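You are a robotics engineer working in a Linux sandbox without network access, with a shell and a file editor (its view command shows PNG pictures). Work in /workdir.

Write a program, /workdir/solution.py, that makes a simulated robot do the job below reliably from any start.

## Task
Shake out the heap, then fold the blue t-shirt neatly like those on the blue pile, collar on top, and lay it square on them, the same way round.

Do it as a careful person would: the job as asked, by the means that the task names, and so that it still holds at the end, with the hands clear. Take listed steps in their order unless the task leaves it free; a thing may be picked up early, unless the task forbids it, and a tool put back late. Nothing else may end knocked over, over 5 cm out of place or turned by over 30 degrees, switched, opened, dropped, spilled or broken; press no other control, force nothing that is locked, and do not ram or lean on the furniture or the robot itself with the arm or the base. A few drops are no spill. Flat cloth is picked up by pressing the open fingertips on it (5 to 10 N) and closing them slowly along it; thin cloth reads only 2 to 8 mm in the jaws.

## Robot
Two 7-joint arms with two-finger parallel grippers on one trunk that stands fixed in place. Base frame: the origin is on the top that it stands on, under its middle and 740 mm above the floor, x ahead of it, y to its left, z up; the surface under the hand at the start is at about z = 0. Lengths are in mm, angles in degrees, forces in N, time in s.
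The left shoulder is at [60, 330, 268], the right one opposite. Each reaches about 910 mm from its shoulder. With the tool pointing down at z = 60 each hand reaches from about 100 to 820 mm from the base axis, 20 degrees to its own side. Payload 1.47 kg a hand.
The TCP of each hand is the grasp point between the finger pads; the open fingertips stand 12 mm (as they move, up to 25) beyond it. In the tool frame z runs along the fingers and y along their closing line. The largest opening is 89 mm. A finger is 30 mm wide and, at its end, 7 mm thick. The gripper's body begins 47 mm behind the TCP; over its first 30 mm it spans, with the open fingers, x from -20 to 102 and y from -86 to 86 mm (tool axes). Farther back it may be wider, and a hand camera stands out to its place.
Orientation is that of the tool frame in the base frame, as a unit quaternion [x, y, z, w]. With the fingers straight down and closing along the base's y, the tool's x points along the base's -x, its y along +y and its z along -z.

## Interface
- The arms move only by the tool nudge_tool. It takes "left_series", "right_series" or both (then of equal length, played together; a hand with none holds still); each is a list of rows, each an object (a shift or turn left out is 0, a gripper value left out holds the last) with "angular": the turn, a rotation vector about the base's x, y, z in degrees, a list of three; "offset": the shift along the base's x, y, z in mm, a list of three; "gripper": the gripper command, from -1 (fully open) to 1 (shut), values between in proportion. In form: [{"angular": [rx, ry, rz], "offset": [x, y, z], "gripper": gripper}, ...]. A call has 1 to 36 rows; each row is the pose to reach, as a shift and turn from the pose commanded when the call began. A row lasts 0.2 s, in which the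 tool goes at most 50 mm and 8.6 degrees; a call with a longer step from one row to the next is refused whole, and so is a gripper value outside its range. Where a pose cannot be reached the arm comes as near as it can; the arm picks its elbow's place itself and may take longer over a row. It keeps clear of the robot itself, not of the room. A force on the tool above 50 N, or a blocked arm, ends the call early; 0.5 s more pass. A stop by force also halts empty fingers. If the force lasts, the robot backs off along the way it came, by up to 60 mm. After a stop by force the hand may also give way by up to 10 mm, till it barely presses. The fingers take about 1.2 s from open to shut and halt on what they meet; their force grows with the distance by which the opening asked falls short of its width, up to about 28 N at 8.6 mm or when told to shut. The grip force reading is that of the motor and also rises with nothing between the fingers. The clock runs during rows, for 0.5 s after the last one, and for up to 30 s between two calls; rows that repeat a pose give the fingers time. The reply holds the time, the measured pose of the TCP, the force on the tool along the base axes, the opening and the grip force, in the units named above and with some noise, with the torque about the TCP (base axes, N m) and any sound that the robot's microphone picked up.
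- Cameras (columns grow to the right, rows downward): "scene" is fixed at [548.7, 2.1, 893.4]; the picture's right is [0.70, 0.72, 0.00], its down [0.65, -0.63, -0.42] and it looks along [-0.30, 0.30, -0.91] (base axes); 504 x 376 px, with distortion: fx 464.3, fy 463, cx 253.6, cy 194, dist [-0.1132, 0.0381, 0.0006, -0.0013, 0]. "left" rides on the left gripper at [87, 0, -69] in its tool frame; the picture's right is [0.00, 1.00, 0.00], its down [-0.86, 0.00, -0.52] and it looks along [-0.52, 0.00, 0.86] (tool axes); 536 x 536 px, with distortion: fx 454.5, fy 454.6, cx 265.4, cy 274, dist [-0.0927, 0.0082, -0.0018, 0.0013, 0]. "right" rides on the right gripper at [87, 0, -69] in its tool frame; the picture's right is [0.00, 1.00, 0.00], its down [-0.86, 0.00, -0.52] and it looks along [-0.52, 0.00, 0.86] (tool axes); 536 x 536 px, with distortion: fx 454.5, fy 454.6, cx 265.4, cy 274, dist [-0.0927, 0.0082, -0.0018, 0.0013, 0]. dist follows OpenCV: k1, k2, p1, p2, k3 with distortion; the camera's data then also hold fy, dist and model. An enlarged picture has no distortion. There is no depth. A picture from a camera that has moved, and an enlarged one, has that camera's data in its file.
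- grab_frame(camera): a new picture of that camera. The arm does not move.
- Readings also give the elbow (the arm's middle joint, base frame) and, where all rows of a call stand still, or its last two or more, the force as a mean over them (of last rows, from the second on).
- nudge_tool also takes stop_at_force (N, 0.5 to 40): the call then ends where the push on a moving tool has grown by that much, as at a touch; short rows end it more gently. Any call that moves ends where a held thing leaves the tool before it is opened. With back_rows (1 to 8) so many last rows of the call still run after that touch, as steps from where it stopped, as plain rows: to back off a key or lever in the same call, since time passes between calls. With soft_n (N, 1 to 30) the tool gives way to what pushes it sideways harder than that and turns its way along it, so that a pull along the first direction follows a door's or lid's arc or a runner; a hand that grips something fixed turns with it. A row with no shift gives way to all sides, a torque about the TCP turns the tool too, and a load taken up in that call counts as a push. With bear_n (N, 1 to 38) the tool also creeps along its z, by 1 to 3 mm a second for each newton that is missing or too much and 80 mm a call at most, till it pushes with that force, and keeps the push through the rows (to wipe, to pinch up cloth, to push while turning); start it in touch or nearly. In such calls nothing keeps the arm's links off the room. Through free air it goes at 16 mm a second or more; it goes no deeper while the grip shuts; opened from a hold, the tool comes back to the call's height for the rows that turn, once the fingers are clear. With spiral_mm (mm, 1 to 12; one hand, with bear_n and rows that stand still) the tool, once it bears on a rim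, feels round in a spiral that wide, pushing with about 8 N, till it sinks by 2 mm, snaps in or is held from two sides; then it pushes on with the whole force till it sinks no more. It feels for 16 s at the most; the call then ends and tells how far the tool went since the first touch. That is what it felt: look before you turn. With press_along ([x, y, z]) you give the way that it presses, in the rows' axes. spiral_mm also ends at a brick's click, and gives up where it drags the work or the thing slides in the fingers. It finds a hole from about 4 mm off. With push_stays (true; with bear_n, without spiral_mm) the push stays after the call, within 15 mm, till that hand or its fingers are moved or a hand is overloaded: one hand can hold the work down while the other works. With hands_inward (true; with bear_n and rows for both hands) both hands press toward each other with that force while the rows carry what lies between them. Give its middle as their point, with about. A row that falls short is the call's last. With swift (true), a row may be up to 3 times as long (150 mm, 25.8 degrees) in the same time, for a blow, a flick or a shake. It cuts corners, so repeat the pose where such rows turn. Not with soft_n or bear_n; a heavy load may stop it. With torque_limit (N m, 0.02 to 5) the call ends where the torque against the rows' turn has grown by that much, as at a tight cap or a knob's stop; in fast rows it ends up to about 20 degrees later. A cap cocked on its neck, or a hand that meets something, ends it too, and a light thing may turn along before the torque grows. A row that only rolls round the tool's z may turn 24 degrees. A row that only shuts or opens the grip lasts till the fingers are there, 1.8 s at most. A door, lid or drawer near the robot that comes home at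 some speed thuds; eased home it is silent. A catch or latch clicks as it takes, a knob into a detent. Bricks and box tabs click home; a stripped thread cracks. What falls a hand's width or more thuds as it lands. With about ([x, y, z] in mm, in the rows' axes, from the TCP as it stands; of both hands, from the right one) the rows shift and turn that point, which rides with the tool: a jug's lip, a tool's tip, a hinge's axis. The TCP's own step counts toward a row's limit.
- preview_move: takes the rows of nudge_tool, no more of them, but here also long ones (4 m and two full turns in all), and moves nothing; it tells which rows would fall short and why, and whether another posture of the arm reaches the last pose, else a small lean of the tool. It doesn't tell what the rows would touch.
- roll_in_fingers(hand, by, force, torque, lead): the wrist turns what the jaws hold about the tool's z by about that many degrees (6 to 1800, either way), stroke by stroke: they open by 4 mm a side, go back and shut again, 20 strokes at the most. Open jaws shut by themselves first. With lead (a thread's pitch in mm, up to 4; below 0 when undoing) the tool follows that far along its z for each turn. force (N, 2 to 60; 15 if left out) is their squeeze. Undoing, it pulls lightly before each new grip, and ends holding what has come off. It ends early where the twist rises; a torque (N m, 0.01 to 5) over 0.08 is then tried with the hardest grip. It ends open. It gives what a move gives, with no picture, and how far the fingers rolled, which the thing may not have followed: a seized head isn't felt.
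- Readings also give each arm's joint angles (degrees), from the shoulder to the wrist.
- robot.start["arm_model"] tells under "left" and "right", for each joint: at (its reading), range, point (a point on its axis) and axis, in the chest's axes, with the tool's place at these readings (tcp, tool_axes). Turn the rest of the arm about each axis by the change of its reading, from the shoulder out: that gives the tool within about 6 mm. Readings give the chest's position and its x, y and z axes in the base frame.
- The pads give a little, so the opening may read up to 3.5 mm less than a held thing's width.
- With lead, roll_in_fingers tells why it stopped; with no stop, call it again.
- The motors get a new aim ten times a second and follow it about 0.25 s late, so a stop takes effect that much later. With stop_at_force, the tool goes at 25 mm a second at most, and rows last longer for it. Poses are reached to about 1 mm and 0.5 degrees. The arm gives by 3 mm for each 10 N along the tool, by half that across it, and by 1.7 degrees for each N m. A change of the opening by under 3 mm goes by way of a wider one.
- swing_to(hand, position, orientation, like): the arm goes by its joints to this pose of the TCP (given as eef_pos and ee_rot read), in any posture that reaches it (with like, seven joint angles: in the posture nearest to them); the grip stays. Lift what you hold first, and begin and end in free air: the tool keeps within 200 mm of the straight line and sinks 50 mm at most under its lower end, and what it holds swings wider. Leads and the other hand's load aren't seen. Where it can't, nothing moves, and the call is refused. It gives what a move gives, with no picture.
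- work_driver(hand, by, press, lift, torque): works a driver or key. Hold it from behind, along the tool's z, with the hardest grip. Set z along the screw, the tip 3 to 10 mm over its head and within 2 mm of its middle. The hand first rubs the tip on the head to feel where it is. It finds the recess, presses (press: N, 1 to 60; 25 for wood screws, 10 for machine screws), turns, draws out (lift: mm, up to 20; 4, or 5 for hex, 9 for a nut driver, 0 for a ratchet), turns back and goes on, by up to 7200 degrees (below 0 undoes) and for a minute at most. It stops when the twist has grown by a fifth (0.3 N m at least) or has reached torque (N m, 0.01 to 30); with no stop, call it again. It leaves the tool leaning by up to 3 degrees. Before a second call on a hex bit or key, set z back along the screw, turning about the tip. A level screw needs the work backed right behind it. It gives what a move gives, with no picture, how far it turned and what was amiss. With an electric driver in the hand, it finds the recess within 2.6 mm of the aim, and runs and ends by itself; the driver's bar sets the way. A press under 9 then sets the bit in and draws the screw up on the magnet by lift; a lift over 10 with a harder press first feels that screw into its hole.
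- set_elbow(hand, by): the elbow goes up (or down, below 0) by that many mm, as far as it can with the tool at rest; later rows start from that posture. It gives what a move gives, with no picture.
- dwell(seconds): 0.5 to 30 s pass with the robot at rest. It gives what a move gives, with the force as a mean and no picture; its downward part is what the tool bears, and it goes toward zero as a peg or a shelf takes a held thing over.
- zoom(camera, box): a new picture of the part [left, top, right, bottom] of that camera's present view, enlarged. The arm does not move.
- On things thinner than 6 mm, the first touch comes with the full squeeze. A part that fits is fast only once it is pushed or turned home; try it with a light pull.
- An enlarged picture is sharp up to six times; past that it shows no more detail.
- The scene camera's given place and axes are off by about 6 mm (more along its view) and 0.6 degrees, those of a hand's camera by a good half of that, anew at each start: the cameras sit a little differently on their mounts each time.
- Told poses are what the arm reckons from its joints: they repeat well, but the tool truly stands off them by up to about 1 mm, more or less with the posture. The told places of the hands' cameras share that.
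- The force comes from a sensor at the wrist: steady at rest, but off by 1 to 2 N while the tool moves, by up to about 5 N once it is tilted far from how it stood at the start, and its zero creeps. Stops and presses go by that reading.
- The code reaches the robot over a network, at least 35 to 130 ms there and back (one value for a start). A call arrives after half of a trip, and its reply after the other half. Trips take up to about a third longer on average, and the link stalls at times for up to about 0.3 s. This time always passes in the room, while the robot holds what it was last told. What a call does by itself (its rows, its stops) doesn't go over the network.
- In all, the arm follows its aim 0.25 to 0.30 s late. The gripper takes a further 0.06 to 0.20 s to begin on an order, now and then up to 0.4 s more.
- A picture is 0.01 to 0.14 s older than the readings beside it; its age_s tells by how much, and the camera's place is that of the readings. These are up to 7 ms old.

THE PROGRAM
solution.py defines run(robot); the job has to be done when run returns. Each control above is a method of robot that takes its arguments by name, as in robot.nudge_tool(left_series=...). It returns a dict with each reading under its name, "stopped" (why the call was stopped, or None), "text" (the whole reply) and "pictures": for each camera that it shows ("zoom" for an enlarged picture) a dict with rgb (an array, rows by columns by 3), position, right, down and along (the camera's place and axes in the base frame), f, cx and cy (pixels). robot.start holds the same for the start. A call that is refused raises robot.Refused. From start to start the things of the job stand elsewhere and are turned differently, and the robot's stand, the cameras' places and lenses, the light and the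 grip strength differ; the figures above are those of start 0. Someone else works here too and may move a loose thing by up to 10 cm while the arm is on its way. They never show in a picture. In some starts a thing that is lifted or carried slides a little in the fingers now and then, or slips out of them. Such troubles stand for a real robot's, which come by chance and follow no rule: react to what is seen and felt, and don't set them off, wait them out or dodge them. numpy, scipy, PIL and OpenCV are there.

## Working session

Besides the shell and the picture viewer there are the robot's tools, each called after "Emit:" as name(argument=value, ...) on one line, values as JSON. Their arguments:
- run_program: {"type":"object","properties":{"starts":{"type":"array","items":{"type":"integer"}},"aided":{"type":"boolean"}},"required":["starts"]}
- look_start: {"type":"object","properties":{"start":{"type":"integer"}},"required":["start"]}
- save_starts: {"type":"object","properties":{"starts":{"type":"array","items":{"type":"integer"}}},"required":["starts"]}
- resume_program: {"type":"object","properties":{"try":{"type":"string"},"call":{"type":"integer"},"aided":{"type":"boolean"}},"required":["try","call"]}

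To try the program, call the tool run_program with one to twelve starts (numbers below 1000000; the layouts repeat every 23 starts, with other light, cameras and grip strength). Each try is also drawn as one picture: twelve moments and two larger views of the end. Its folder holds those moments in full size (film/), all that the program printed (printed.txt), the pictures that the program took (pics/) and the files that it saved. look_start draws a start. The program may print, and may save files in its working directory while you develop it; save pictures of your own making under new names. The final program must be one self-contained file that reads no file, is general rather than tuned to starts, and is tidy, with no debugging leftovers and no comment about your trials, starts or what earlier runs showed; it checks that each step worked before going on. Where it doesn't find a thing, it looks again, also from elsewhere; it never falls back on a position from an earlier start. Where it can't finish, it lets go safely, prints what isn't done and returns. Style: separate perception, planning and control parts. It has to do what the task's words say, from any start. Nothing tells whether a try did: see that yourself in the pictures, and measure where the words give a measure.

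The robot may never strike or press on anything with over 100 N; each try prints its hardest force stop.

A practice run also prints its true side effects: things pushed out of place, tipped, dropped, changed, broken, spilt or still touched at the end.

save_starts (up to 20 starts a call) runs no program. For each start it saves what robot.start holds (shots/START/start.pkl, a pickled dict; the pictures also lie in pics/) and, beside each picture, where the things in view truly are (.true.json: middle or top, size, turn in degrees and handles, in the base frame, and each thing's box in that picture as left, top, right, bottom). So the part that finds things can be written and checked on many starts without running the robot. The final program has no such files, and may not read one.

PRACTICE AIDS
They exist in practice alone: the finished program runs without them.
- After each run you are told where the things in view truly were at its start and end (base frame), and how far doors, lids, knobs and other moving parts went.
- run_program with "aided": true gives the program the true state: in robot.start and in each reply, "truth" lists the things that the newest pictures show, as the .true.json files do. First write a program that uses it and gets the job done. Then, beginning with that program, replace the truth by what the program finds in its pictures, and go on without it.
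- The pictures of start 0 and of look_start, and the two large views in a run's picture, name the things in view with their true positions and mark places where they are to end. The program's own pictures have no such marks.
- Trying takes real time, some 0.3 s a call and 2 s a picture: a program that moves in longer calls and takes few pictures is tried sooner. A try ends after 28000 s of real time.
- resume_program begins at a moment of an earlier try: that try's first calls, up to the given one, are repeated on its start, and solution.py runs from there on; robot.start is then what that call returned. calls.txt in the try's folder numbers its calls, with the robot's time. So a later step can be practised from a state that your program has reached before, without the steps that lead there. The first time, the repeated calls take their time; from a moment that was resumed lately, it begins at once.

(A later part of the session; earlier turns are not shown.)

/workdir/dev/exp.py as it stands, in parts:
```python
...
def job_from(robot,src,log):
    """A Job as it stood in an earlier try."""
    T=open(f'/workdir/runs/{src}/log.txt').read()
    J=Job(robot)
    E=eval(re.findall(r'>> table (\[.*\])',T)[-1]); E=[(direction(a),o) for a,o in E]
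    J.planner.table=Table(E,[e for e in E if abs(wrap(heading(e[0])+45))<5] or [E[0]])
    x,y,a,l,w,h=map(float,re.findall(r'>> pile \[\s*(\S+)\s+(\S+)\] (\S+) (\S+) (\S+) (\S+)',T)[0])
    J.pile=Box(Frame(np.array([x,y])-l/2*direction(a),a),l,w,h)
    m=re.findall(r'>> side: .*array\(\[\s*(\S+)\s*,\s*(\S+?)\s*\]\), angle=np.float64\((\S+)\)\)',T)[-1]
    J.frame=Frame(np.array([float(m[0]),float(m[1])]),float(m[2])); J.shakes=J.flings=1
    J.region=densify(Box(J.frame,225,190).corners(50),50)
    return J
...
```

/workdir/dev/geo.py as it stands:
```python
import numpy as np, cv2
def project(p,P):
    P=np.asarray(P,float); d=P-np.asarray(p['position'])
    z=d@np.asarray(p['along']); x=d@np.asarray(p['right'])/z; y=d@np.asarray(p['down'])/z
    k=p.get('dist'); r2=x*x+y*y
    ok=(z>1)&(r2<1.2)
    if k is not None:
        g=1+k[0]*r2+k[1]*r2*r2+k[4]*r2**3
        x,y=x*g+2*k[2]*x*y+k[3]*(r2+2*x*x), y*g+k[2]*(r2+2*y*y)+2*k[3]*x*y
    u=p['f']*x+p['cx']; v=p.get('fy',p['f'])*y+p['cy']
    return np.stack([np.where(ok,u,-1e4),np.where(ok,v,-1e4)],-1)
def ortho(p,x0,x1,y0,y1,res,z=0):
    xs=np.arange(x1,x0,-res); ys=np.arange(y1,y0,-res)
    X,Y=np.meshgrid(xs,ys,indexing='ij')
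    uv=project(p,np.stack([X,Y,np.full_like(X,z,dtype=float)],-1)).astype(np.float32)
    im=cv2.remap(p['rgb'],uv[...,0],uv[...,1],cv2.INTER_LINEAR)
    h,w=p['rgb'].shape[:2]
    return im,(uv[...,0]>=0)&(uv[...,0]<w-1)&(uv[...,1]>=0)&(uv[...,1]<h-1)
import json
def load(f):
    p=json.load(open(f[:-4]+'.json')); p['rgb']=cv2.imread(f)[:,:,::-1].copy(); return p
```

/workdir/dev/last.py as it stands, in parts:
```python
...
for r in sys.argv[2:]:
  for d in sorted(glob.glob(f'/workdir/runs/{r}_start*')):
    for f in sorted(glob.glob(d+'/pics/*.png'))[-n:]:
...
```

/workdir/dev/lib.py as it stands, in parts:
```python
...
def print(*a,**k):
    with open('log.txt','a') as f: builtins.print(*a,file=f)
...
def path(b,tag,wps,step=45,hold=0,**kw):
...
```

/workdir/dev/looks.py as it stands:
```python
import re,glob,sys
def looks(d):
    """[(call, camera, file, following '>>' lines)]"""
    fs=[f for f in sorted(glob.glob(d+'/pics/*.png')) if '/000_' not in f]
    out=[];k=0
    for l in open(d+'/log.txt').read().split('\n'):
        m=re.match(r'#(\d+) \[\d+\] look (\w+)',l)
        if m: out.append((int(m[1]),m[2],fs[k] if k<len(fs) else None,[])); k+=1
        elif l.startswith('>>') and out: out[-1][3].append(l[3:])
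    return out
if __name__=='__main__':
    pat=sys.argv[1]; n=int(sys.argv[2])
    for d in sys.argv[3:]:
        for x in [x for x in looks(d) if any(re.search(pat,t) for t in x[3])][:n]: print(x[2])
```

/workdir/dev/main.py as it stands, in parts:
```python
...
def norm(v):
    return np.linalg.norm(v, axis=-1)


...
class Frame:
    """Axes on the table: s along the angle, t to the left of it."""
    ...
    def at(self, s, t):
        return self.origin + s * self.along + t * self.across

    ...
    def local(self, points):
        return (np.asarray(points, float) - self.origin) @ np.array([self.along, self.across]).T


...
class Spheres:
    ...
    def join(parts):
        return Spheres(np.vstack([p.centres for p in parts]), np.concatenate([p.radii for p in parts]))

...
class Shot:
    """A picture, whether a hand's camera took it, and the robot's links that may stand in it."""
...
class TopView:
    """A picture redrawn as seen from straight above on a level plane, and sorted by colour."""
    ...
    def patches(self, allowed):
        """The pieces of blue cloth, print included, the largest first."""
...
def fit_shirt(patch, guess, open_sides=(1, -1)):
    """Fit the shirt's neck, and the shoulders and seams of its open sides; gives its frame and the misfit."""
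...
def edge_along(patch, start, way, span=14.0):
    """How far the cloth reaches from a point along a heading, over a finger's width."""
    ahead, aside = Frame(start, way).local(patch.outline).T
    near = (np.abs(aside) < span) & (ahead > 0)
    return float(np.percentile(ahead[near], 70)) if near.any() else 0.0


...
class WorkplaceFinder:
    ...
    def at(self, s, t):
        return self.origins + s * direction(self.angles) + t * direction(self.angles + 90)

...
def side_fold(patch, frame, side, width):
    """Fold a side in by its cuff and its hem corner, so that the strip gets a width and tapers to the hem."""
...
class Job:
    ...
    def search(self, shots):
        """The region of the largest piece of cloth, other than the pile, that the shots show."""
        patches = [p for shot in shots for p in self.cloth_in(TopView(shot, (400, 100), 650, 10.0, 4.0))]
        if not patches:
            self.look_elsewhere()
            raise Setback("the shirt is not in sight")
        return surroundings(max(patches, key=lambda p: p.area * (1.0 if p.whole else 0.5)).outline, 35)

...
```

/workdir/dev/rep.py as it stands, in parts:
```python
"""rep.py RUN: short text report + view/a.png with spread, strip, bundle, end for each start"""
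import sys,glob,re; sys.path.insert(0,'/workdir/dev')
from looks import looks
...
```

View /workdir/view/a.png

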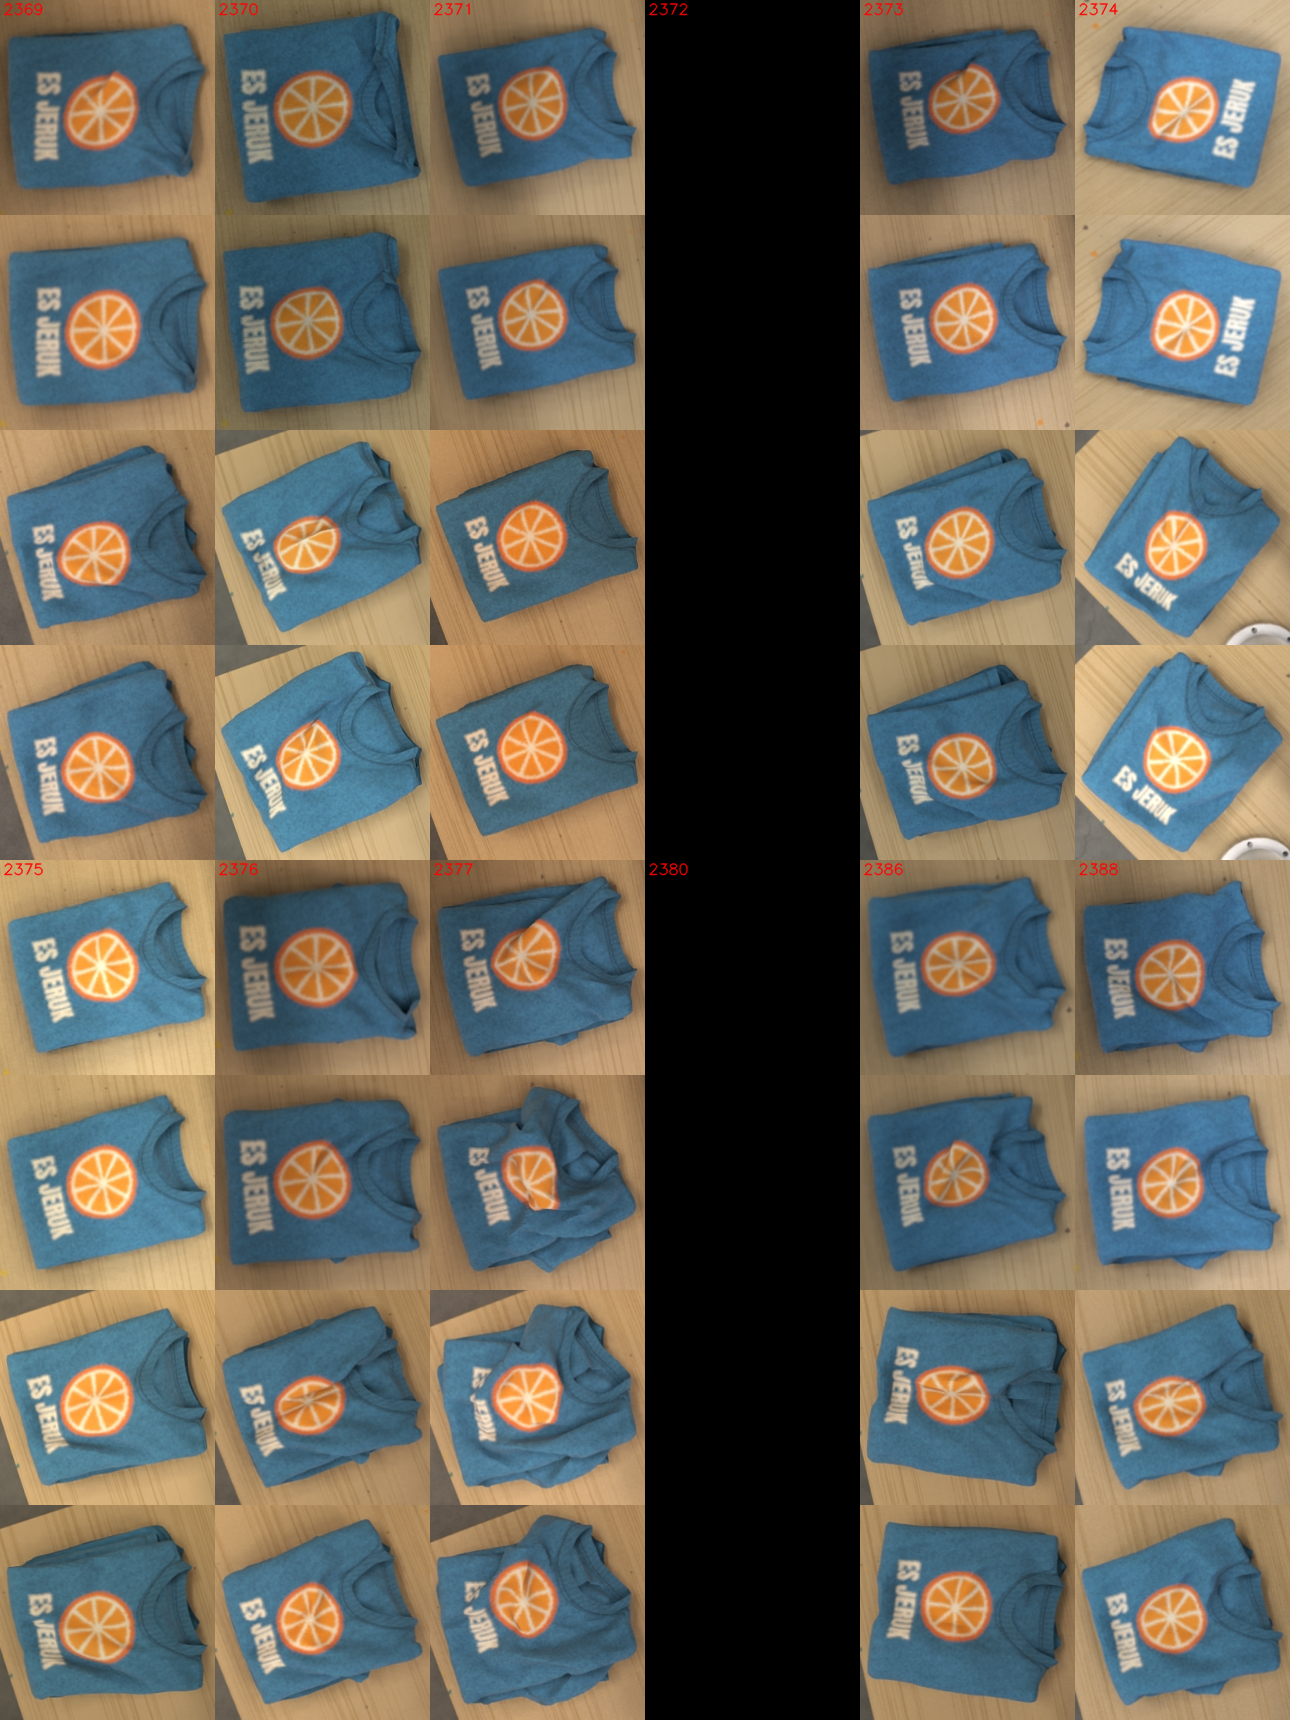

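```bash
cd /workdir; ls runs | tail -3; for s in 2377 2386 2375 2373 2371; do echo "== $s"; grep -B4 -A3 "contact" runs/034_start$s/log.txt | grep -v "^   [TP]" | sed 's/ J\[.*//' | cut -c1-130; done
```

```text
034_start2380
034_start2386
034_start2388
== 2377
#87 [615] t=172.3 nudge 1  l[461, 329, 240] g21.6 F0 r[445, -79, 376] g0.0 F1 
#88 [618] t=174.7 swing   l[461, 329, 240] g21.6 F0 r[492, -71, 169] g0.0 F0 r dq1 [29, 9, 1, 114, 0, 55, 75] 
#89 [621] t=175.9 nudge 3  l[461, 329, 240] g21.6 F0 r[492, -72, 66] g0.0 F1 
#90 [648] t=178.3 nudge 5 ['stop_at_force'] l[461, 329, 240] g21.6 F1 r[491, -71, 32] g0.0 F2
>>   contact 8
#91 [693] t=182.0 nudge 11  l[461, 329, 240] g21.6 F0 r[491, -71, 21] g90.4 F3 
#92 [712] t=183.6 nudge 4  l[461, 329, 240] g21.6 F0 r[491, -72, 164] g88.8 F0 
#93 [731] t=186.0 swing   l[255, 418, 376] g21.6 F0 r[491, -72, 164] g88.8 F0 l dq1 [-24, -80, 0, 152, 0, 76, 0] 
--
#111 [1089] t=223.5 nudge 1  l[255, 419, 375] g0.0 F0 r[435, -193, 239] g88.8 F0 
#112 [1092] t=225.4 swing   l[304, 422, 169] g0.0 F1 r[435, -193, 239] g88.8 F0 l dq1 [9, -45, -29, 160, -22, 63, -45] 
#113 [1099] t=226.5 nudge 2  l[304, 421, 109] g0.0 F1 r[435, -193, 239] g88.8 F0 
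#114 [1148] t=228.8 nudge 5 ['stop_at_force'] l[305, 421, 79] g0.0 F2 r[435, -193, 239] g88.8 F0
>>   contact 12
#115 [1243] t=232.4 nudge 11  l[304, 421, 66] g89.2 F2 r[435, -193, 239] g88.8 F0 
#116 [1258] t=233.7 nudge 3  l[304, 421, 164] g88.4 F1 r[435, -193, 239] g88.8 F0 
#117 [1261] t=235.5 swing   l[254, 419, 375] g88.4 F0 r[435, -193, 239] g88.8 F0 l dq1 [-24, -80, 0, 152, 0, 76, 0] 
== 2386
#105 [684] t=197.6 swing   l[281, 143, 239] g0.0 F1 r[204, -79, 240] g88.8 F1 r dq2 [58, -37, 1, 147, 0, 69, 0] 
#106 [687] t=199.9 swing   l[505, -35, 169] g0.0 F0 r[205, -78, 240] g88.8 F0 l dq2 [37, 23, 2, 96, 0, 60, -5] 
#107 [689] t=201.3 nudge 3  l[506, -34, 66] g0.0 F0 r[205, -78, 240] g88.8 F1 
#108 [709] t=203.8 nudge 5 ['stop_at_force'] l[507, -35, 32] g0.0 F2 r[205, -78, 240] g88.8 F0
>>   contact 8
#109 [753] t=207.5 nudge 11  l[505, -35, 20] g90.0 F2 r[205, -78, 240] g88.8 F0 
#110 [768] t=208.9 nudge 4  l[505, -35, 164] g88.8 F0 r[205, -78, 240] g88.8 F1 
#111 [773] t=211.2 swing   l[459, 590, 376] g88.8 F1 r[204, -78, 240] g88.8 F1 l dq0 [-32, -23, 0, 127, 0, 44, 0] 
--
#128 [1061] t=245.2 nudge 1  l[459, 589, 376] g0.0 F1 r[205, -79, 240] g88.8 F0 
#129 [1066] t=247.8 swing   l[503, 593, 169] g0.0 F0 r[205, -79, 240] g88.8 F0 l dq5 [-34, 12, 4, 111, -1, 56, 91] 
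#130 [1074] t=249.1 nudge 2  l[503, 593, 105] g0.0 F0 r[205, -79, 240] g88.8 F0 
#131 [1117] t=251.3 nudge 5 ['stop_at_force'] l[504, 593, 76] g0.0 F2 r[205, -79, 240] g88.8 F0
>>   contact 13
#132 [1216] t=255.2 nudge 11  l[503, 593, 63] g89.7 F2 r[205, -79, 240] g88.8 F0 
#133 [1239] t=256.6 nudge 3  l[502, 593, 165] g88.8 F0 r[205, -79, 240] g88.8 F1 
#134 [1242] t=259.3 swing   l[459, 589, 376] g88.8 F1 r[204, -79, 240] g88.8 F1 l dq1 [-32, -23, 0, 127, 0, 44, 0] 
== 2375
#92 [690] t=174.1 nudge 1  l[130, -63, 240] g21.7 F0 r[452, -50, 376] g0.0 F1 
#93 [693] t=176.3 swing   l[130, -63, 240] g21.7 F0 r[500, -41, 169] g0.0 F0 r dq4 [29, 14, 3, 109, -1, 56, 74] 
#94 [696] t=177.5 nudge 3  l[130, -63, 240] g21.7 F0 r[500, -41, 66] g0.0 F0 
#95 [722] t=179.7 nudge 5 ['stop_at_force'] l[130, -63, 240] g21.7 F0 r[500, -41, 36] g0.0 F1
>>   contact 12
#96 [768] t=183.3 nudge 11  l[130, -63, 240] g21.7 F0 r[500, -41, 23] g89.6 F3 
#97 [778] t=184.7 nudge 4  l[130, -63, 240] g21.7 F0 r[500, -41, 164] g88.7 F0 
#98 [780] t=187.3 swing   l[377, 174, 322] g21.7 F0 r[500, -41, 164] g88.7 F0 l dq1 [23, -37, 2, 138, 0, 63, 36] 
--
#117 [1130] t=223.5 nudge 1  l[325, 468, 376] g0.0 F0 r[282, -143, 240] g88.7 F0 
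#118 [1133] t=225.8 swing   l[373, 471, 168] g0.0 F0 r[282, -143, 240] g88.7 F0 l dq1 [-25, -20, 0, 147, 0, 52, -72] 
#119 [1138] t=226.7 nudge 2  l[372, 472, 105] g0.0 F0 r[282, -143, 240] g88.7 F0 
#120 [1184] t=228.8 nudge 5 ['stop_at_force'] l[374, 472, 78] g0.0 F2 r[282, -143, 240] g88.7 F0
>>   contact 14
#121 [1259] t=232.4 nudge 11  l[372, 471, 66] g89.6 F2 r[282, -143, 240] g88.7 F0 
#122 [1270] t=233.6 nudge 3  l[372, 471, 164] g88.7 F0 r[282, -143, 240] g88.7 F0 
#123 [1274] t=235.8 swing   l[324, 468, 375] g88.7 F0 r[282, -143, 240] g88.7 F0 l dq1 [-27, -61, 0, 148, 0, 61, 0] 
== 2373
#100 [747] t=188.5 nudge 1  l[436, 194, 239] g21.7 F0 r[451, -52, 376] g0.0 F1 
#101 [750] t=190.8 swing   l[436, 194, 239] g21.7 F0 r[498, -44, 169] g0.0 F1 r dq4 [29, 13, 3, 110, -1, 56, 79] 
#102 [752] t=191.9 nudge 3  l[436, 194, 239] g21.7 F0 r[498, -44, 67] g0.0 F1 
#103 [771] t=194.2 nudge 5 ['stop_at_force'] l[436, 194, 239] g21.7 F0 r[498, -44, 35] g0.0 F2
>>   contact 11
#104 [825] t=197.9 nudge 11  l[436, 194, 239] g21.7 F0 r[497, -44, 23] g89.3 F3 
#105 [839] t=199.5 nudge 4  l[436, 194, 239] g21.7 F0 r[497, -44, 164] g88.9 F1 
#106 [842] t=202.5 swing   l[382, 507, 375] g21.7 F1 r[497, -44, 163] g88.9 F1 l dq1 [-28, -45, 0, 142, 0, 52, 0] 
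--
#124 [1265] t=240.3 nudge 1  l[383, 507, 375] g0.0 F1 r[435, -192, 239] g88.9 F0 
#125 [1268] t=242.3 swing   l[433, 513, 168] g0.0 F0 r[435, -192, 239] g88.9 F1 l dq0 [-25, -6, 0, 134, 0, 51, -64] 
#126 [1271] t=243.3 nudge 2  l[433, 513, 102] g0.0 F0 r[435, -192, 239] g88.9 F0 
#127 [1294] t=245.3 nudge 5 ['stop_at_force'] l[433, 513, 78] g0.0 F2 r[435, -192, 239] g88.9 F0
>>   contact 17
#128 [1337] t=248.8 nudge 11  l[432, 513, 66] g88.9 F2 r[435, -192, 239] g88.9 F0 
#129 [1355] t=250.0 nudge 3  l[431, 512, 163] g88.5 F0 r[435, -192, 239] g88.9 F0 
#130 [1360] t=252.0 swing   l[381, 507, 376] g88.5 F1 r[435, -192, 239] g88.9 F1 l dq1 [-28, -46, 0, 142, 0, 52, 0] 
== 2371
#89 [628] t=168.7 swing   l[435, 192, 240] g0.0 F0 r[332, -231, 239] g88.8 F0 r dq0 [19, -36, 0, 147, 0, 69, 0] 
#90 [631] t=171.0 swing   l[500, -40, 169] g0.0 F0 r[332, -231, 239] g88.8 F0 l dq1 [40, 23, 0, 96, 0, 60, -5] 
#91 [635] t=172.2 nudge 3  l[501, -40, 67] g0.0 F1 r[332, -231, 239] g88.8 F0 
#92 [659] t=174.4 nudge 5 ['stop_at_force'] l[501, -41, 36] g0.0 F2 r[332, -231, 239] g88.8 F0
>>   contact 12
#93 [707] t=177.8 nudge 11  l[501, -40, 24] g89.9 F2 r[332, -231, 239] g88.8 F0 
#94 [727] t=179.4 nudge 4  l[501, -40, 165] g88.8 F1 r[332, -231, 239] g88.8 F0 
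#95 [730] t=182.4 swing   l[371, 474, 376] g88.8 F0 r[332, -231, 239] g88.8 F0 l dq1 [-24, -51, 0, 144, 0, 55, 0] 
--
#112 [1050] t=216.3 nudge 1  l[370, 475, 375] g0.0 F0 r[332, -231, 239] g88.8 F0 
#113 [1053] t=218.4 swing   l[420, 477, 168] g0.0 F0 r[332, -231, 239] g88.8 F0 l dq2 [-20, -10, -1, 138, 0, 51, -67] 
#114 [1055] t=219.4 nudge 2  l[419, 477, 110] g0.0 F1 r[332, -231, 239] g88.8 F0 
#115 [1091] t=221.7 nudge 5 ['stop_at_force'] l[420, 477, 78] g0.0 F2 r[332, -231, 239] g88.8 F1
>>   contact 10
#116 [1184] t=225.1 nudge 11  l[419, 476, 66] g89.7 F2 r[332, -231, 239] g88.8 F0 
#117 [1208] t=226.3 nudge 3  l[419, 476, 164] g88.8 F0 r[332, -231, 239] g88.8 F0 
#118 [1214] t=228.4 swing   l[369, 475, 375] g88.8 F0 r[332, -231, 239] g88.8 F0 l dq0 [-24, -51, 0, 145, 0, 55, 0] 
```

```bash
cd /workdir; grep -v "^   [TP]" runs/034_start2372/log.txt | head -26 | cut -c1-200; echo; grep ">>" runs/034_start2380/log.txt | sed -n 8,26p | cut -c1-200
```

```text
#1 [1] look scene
#2 [2] look left
#3 [3] look right
#4 [5] t=3.5 swing   l[461, -29, 310] g88.7 F0 r[341, -522, 376] g88.7 F0 l dq2 [40, 12, 1, 88, 0, 79, -17] 
#5 [7] look left
#6 [9] t=6.7 swing   l[461, -29, 309] g88.7 F0 r[341, -522, 376] g88.7 F0 l dq4 [42, 11, 0, 89, 0, 79, 101] 
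#7 [10] look left
#8 [12] t=9.9 swing   l[461, -29, 309] g88.7 F0 r[341, -522, 376] g88.7 F0 r dq2 [-56, -27, 16, 117, 7, 89, 17] 
#9 [13] look right
#10 [15] t=13.1 swing   l[461, -29, 309] g88.7 F0 r[341, -522, 376] g88.7 F0 r dq4 [-51, -26, 12, 117, 5, 88, -100] 
#11 [17] look right
>> table [(44, 468), (-136, 336), (134, 576), (-47, 846)] 1
#12 [22] t=16.7 swing   l[366, 73, 239] g88.7 F0 r[341, -521, 376] g88.7 F0 l dq1 [40, -13, -1, 129, 0, 64, 101] 
#13 [24] t=20.5 swing   l[365, 73, 239] g88.7 F0 r[587, -199, 376] g88.7 F0 r dq4 [16, -6, 3, 109, -22, 53, 48] 
#14 [25] look right
#15 [27] t=21.9 nudge 3  l[365, 73, 240] g88.7 F0 r[696, -236, 376] g88.7 F1 
#16 [28] look right
>> pile [ 626. -222.] 34.8 218 178 34
>> places 156 [([595.0, -202.0], np.float64(195.0), 8), ([94.0, -405.0], np.float64(22.5), -5), ([245.0, -277.0], np.float64(52.5), -22)] [0.0, 0.0]
>> Setback: the arms have no free way to the next step
>> Setback: the arms have no free way to the next step
>> Setback: the arms have no free way to the next step
>> Setback: the arms have no free way to the next step
>> Setback: the arms have no free way to the next step
>> Setback: the arms have no free way to the next step
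>> Setback: the arms have no free way to the next step

>>   plan () () -999
>>   plan ('left',) (180,) 115
>> pinch {'left': 3.2}
>> spread: area 46 hem None print True
>>   plan ('left', 'right') (0, 0) 31
>> pinch {'left': 2.9, 'right': 3.8}
>> spread: area 97 hem 306 print True
>>   plan ('left', 'right') (0, 0) 17
>> pinch {'left': 3.8, 'right': 3.8}
>> spread: area 140 hem 321 print False
>>   flat? length 432 misfit 3.0 sleeves [0.52 0.94] Frame(origin=array([254.27606869, 203.43824606]), angle=np.float64(-46.43146472867022))
>> side: misfit 3.0 Frame(origin=array([254.27606869, 203.43824606]), angle=np.float64(-46.43146472867022))
>>   plan ('left', 'right') (0, 180) 2
>> pinch {'left': 6.1, 'right': 3.5}
>> side: misfit 1.0 Frame(origin=array([261.17659526, 207.50345433]), angle=np.float64(-45.056890559963335))
>>   plan ('left', 'right') (180, 0) -2
>> pinch {'left': 3.8, 'right': 0.0}
>> pinch {'right': 3.8}
>> half: strip 438 166 out 9 [(60, 89, 84), (130, 83, 83), (200, 83, 82), (300, 79, 80), (400, 72, 75)]
```

```bash
cd /workdir; python3 dev/rep.py 034 250 flat,half:,folded: > /dev/null; grep -h ">> pile" runs/034_start*/log.txt | awk '{printf "%s/%s/%s ", $(NF-2),$(NF-1),$NF}'
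```

```text
217/178/34 217/178/34 218/178/36 218/178/36 218/178/38 218/179/38 218/178/34 217/178/30 217/178/30 217/178/35 218/179/35 218/178/34 217/178/34 217/178/37 217/178/37 216/177/37 216/177/37 219/180/29 219/179/33 219/179/33 218/178/39 218/178/39 
```

View /workdir/view/a.png

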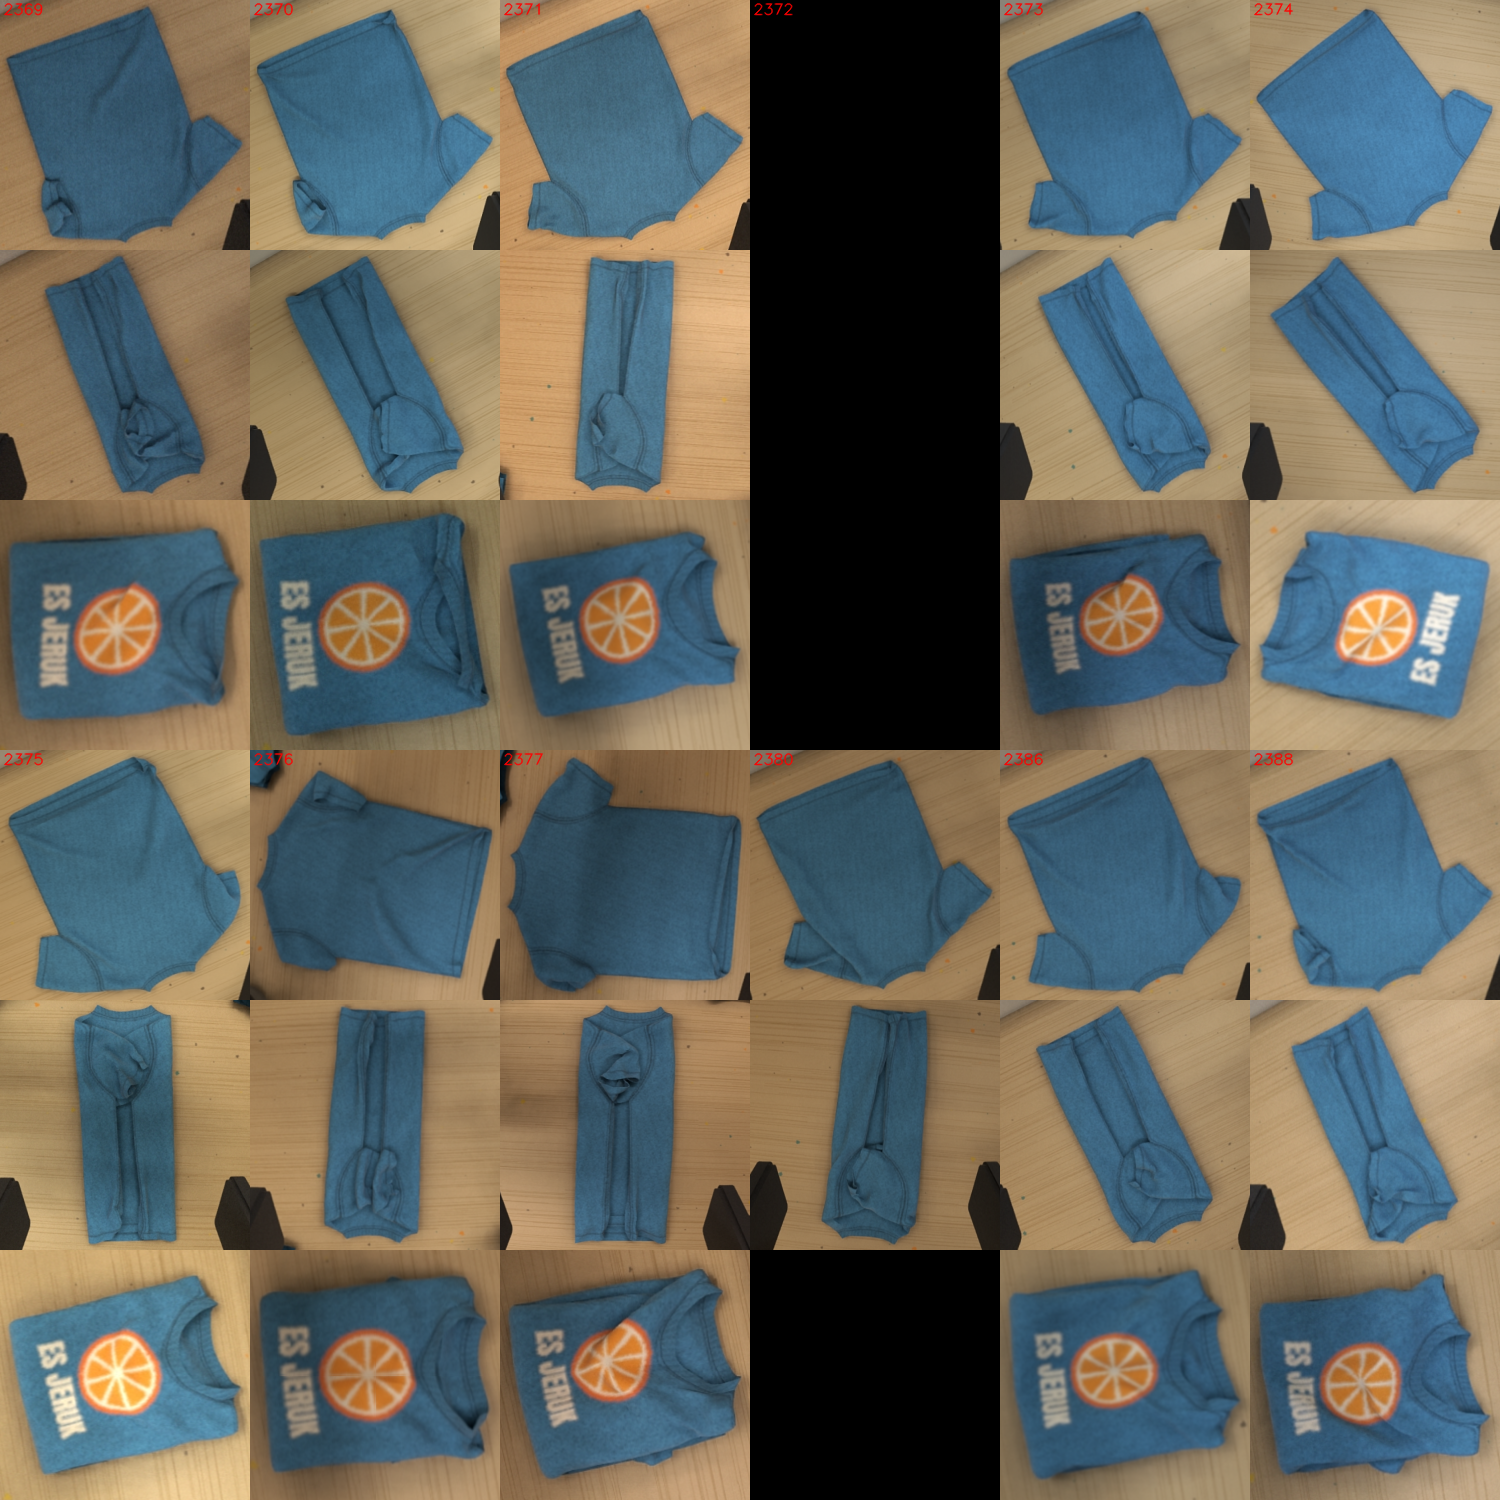

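```bash
cd /workdir/dev; cat > creases.py <<'E'
import sys,glob,re; sys.path.insert(0,'/workdir/dev')
from main import *
from looks import looks
from geo import load
def patch(f,c): 
    v=TopView(Shot(load(f),True),c,400,4.0); P=v.patches(norm(v.xy-c)<350); return P[0]
for d in sorted(sum((glob.glob(f'/workdir/runs/{r}_start*') for r in sys.argv[1:]),[])):
    L=looks(d); S=[(x[2],t) for x in L for t in x[3] if 'side:' in t]; H=[x[2] for x in L if any('half:' in t for t in x[3])]
    if len(S)<2 or not H: continue
    T=open(d+'/log.txt').read(); out=[]
    fs=[S[-2][0],S[-1][0],H[0]]
    pin=re.findall(r"pinch (\{.*\})",T[T.index('>> side:'):T.index('>> half:')])
    for i,side in enumerate((1,-1)):
        m=re.search(r'array\(\[\s*(\S+)\s*,\s*(\S+?)\s*\]\), angle=np.float64\((\S+)\)\)',S[-2+i][1]); fr=Frame(np.array([float(m[1]),float(m[2])]),float(m[3]))
        p=patch(fs[i],fr.at(220,0)); F=side_fold(p,fr,side,178); g=[fr.local(x.xy) for x in F.grips]
        q=patch(fs[i+1],fr.at(220,0)); f2=fit_shirt(q,fr,(-1,) if i==0 else ())[0] if i==0 else fr
        w=[round(edge_along(q,f2.at(s,0),f2.angle+90*side)) for s in(70,200,400)]
        if i==1: w=[round(a+edge_along(q,fr.at(s,0),fr.angle+90)-b) for a,b,s in zip(w,w0,(70,200,400))]
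        w0=w
        out.append(f"cuff {g[0][0]:3.0f},{abs(g[0][1]):3.0f} corner {g[1][0]:3.0f},{abs(g[1][1]):3.0f} -> {w}")
    print(d[-13:-10],d[-4:],' | '.join(out),' '.join('/'.join(re.findall(r'[\d.]+',x)) for x in pin))
E
python3 creases.py 027 034
```

```text
027 2346 cuff  89,181 corner 410,149 -> [96, 92, 89] | cuff 106,223 corner 407,147 -> [85, 84, 87] 4.0/2.8 4.8/2.4
027 2347 cuff 105,178 corner 412,153 -> [101, 94, 93] | cuff 102,186 corner 413,146 -> [77, 79, 81] 3.1/3.6 4.8/3.6
027 2348 cuff 112,231 corner 409,142 -> [88, 84, 85] | cuff 107,228 corner 413,155 -> [80, 86, 91] 3.2/3.2 3.6/3.2
027 2350 cuff 116,222 corner 406,146 -> [94, 88, 83] | cuff 102,227 corner 405,148 -> [83, 89, 88] 2.8/4.5 2.8/3.1
027 2352 cuff  81,172 corner 411,152 -> [79, 84, 74] | cuff 125,215 corner 414,147 -> [100, 97, 92] 4.0/3.6 3.6/3.2
027 2353 cuff  93,171 corner 402,143 -> [98, 86, 75] | cuff  98,227 corner 404,147 -> [76, 79, 78] 4.8/4.4 4.1/4.8
027 2354 cuff  79,171 corner 409,148 -> [81, 81, 74] | cuff 118,204 corner 405,147 -> [91, 89, 86] 4.0/3.3 4.0/3.5
027 2356 cuff  85,173 corner 413,152 -> [95, 89, 81] | cuff 108,227 corner 412,147 -> [84, 89, 95] 4.0/2.3 4.4/3.2
027 2359 cuff 107,228 corner 415,151 -> [85, 83, 80] | cuff 103,218 corner 411,147 -> [87, 86, 83] 4.0/3.2 4.3/3.6
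027 2361 cuff 103,229 corner 410,151 -> [84, 80, 77] | cuff 106,231 corner 412,145 -> [90, 97, 101] 3.1/3.5 2.4/3.5
027 2363 cuff  88,180 corner 411,154 -> [97, 91, 94] | cuff 103,228 corner 409,146 -> [86, 89, 89] 4.4/3.5 4.4/4.0
027 2367 cuff 100,155 corner 410,146 -> [105, 100, 96] | cuff 106,230 corner 409,148 -> [78, 78, 80] 4.3/3.6 4.0/3.6
034 2369 cuff  95,170 corner 405,145 -> [100, 91, 84] | cuff 105,225 corner 407,148 -> [81, 82, 81] 4.0/3.6 4.0/2.9
034 2370 cuff 106,175 corner 412,150 -> [105, 96, 91] | cuff 104,232 corner 415,143 -> [80, 86, 91] 3.9/3.7 4.4/3.2
034 2371 cuff 109,227 corner 411,151 -> [88, 82, 81] | cuff 103,229 corner 406,147 -> [76, 80, 80] 4.8/3.2 4.8/3.9
034 2373 cuff 110,224 corner 406,149 -> [79, 77, 77] | cuff 104,225 corner 405,157 -> [85, 85, 85] 4.2/4.2 4.2/4.2
034 2374 cuff 107,225 corner 406,149 -> [83, 77, 78] | cuff 107,226 corner 409,148 -> [88, 92, 91] 2.4/4.1 3.5/3.5
034 2375 cuff 110,231 corner 414,147 -> [86, 79, 78] | cuff 117,201 corner 406,144 -> [93, 90, 86] 2.8/4.3 3.7/3.1
034 2376 cuff  87,180 corner 412,142 -> [96, 89, 77] | cuff 117,181 corner 406,147 -> [84, 84, 86] 4.8/3.2 3.6/4.3
034 2377 cuff 105,230 corner 409,151 -> [78, 77, 76] | cuff 111,195 corner 409,143 -> [93, 98, 95] 4.8/3.2 3.2/6.4
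034 2380 cuff 118,202 corner 405,152 -> [88, 84, 72] | cuff 104,223 corner 407,160 -> [85, 82, 75] 6.1/3.5 3.8/0.0 3.8
034 2386 cuff 104,225 corner 407,154 -> [99, 90, 89] | cuff 117,219 corner 410,145 -> [90, 94, 94] 4.0/3.2 3.6/2.8
034 2388 cuff 113,166 corner 411,152 -> [97, 87, 82] | cuff 106,230 corner 413,145 -> [86, 87, 91] 4.0/3.2 2.9/3.2
```

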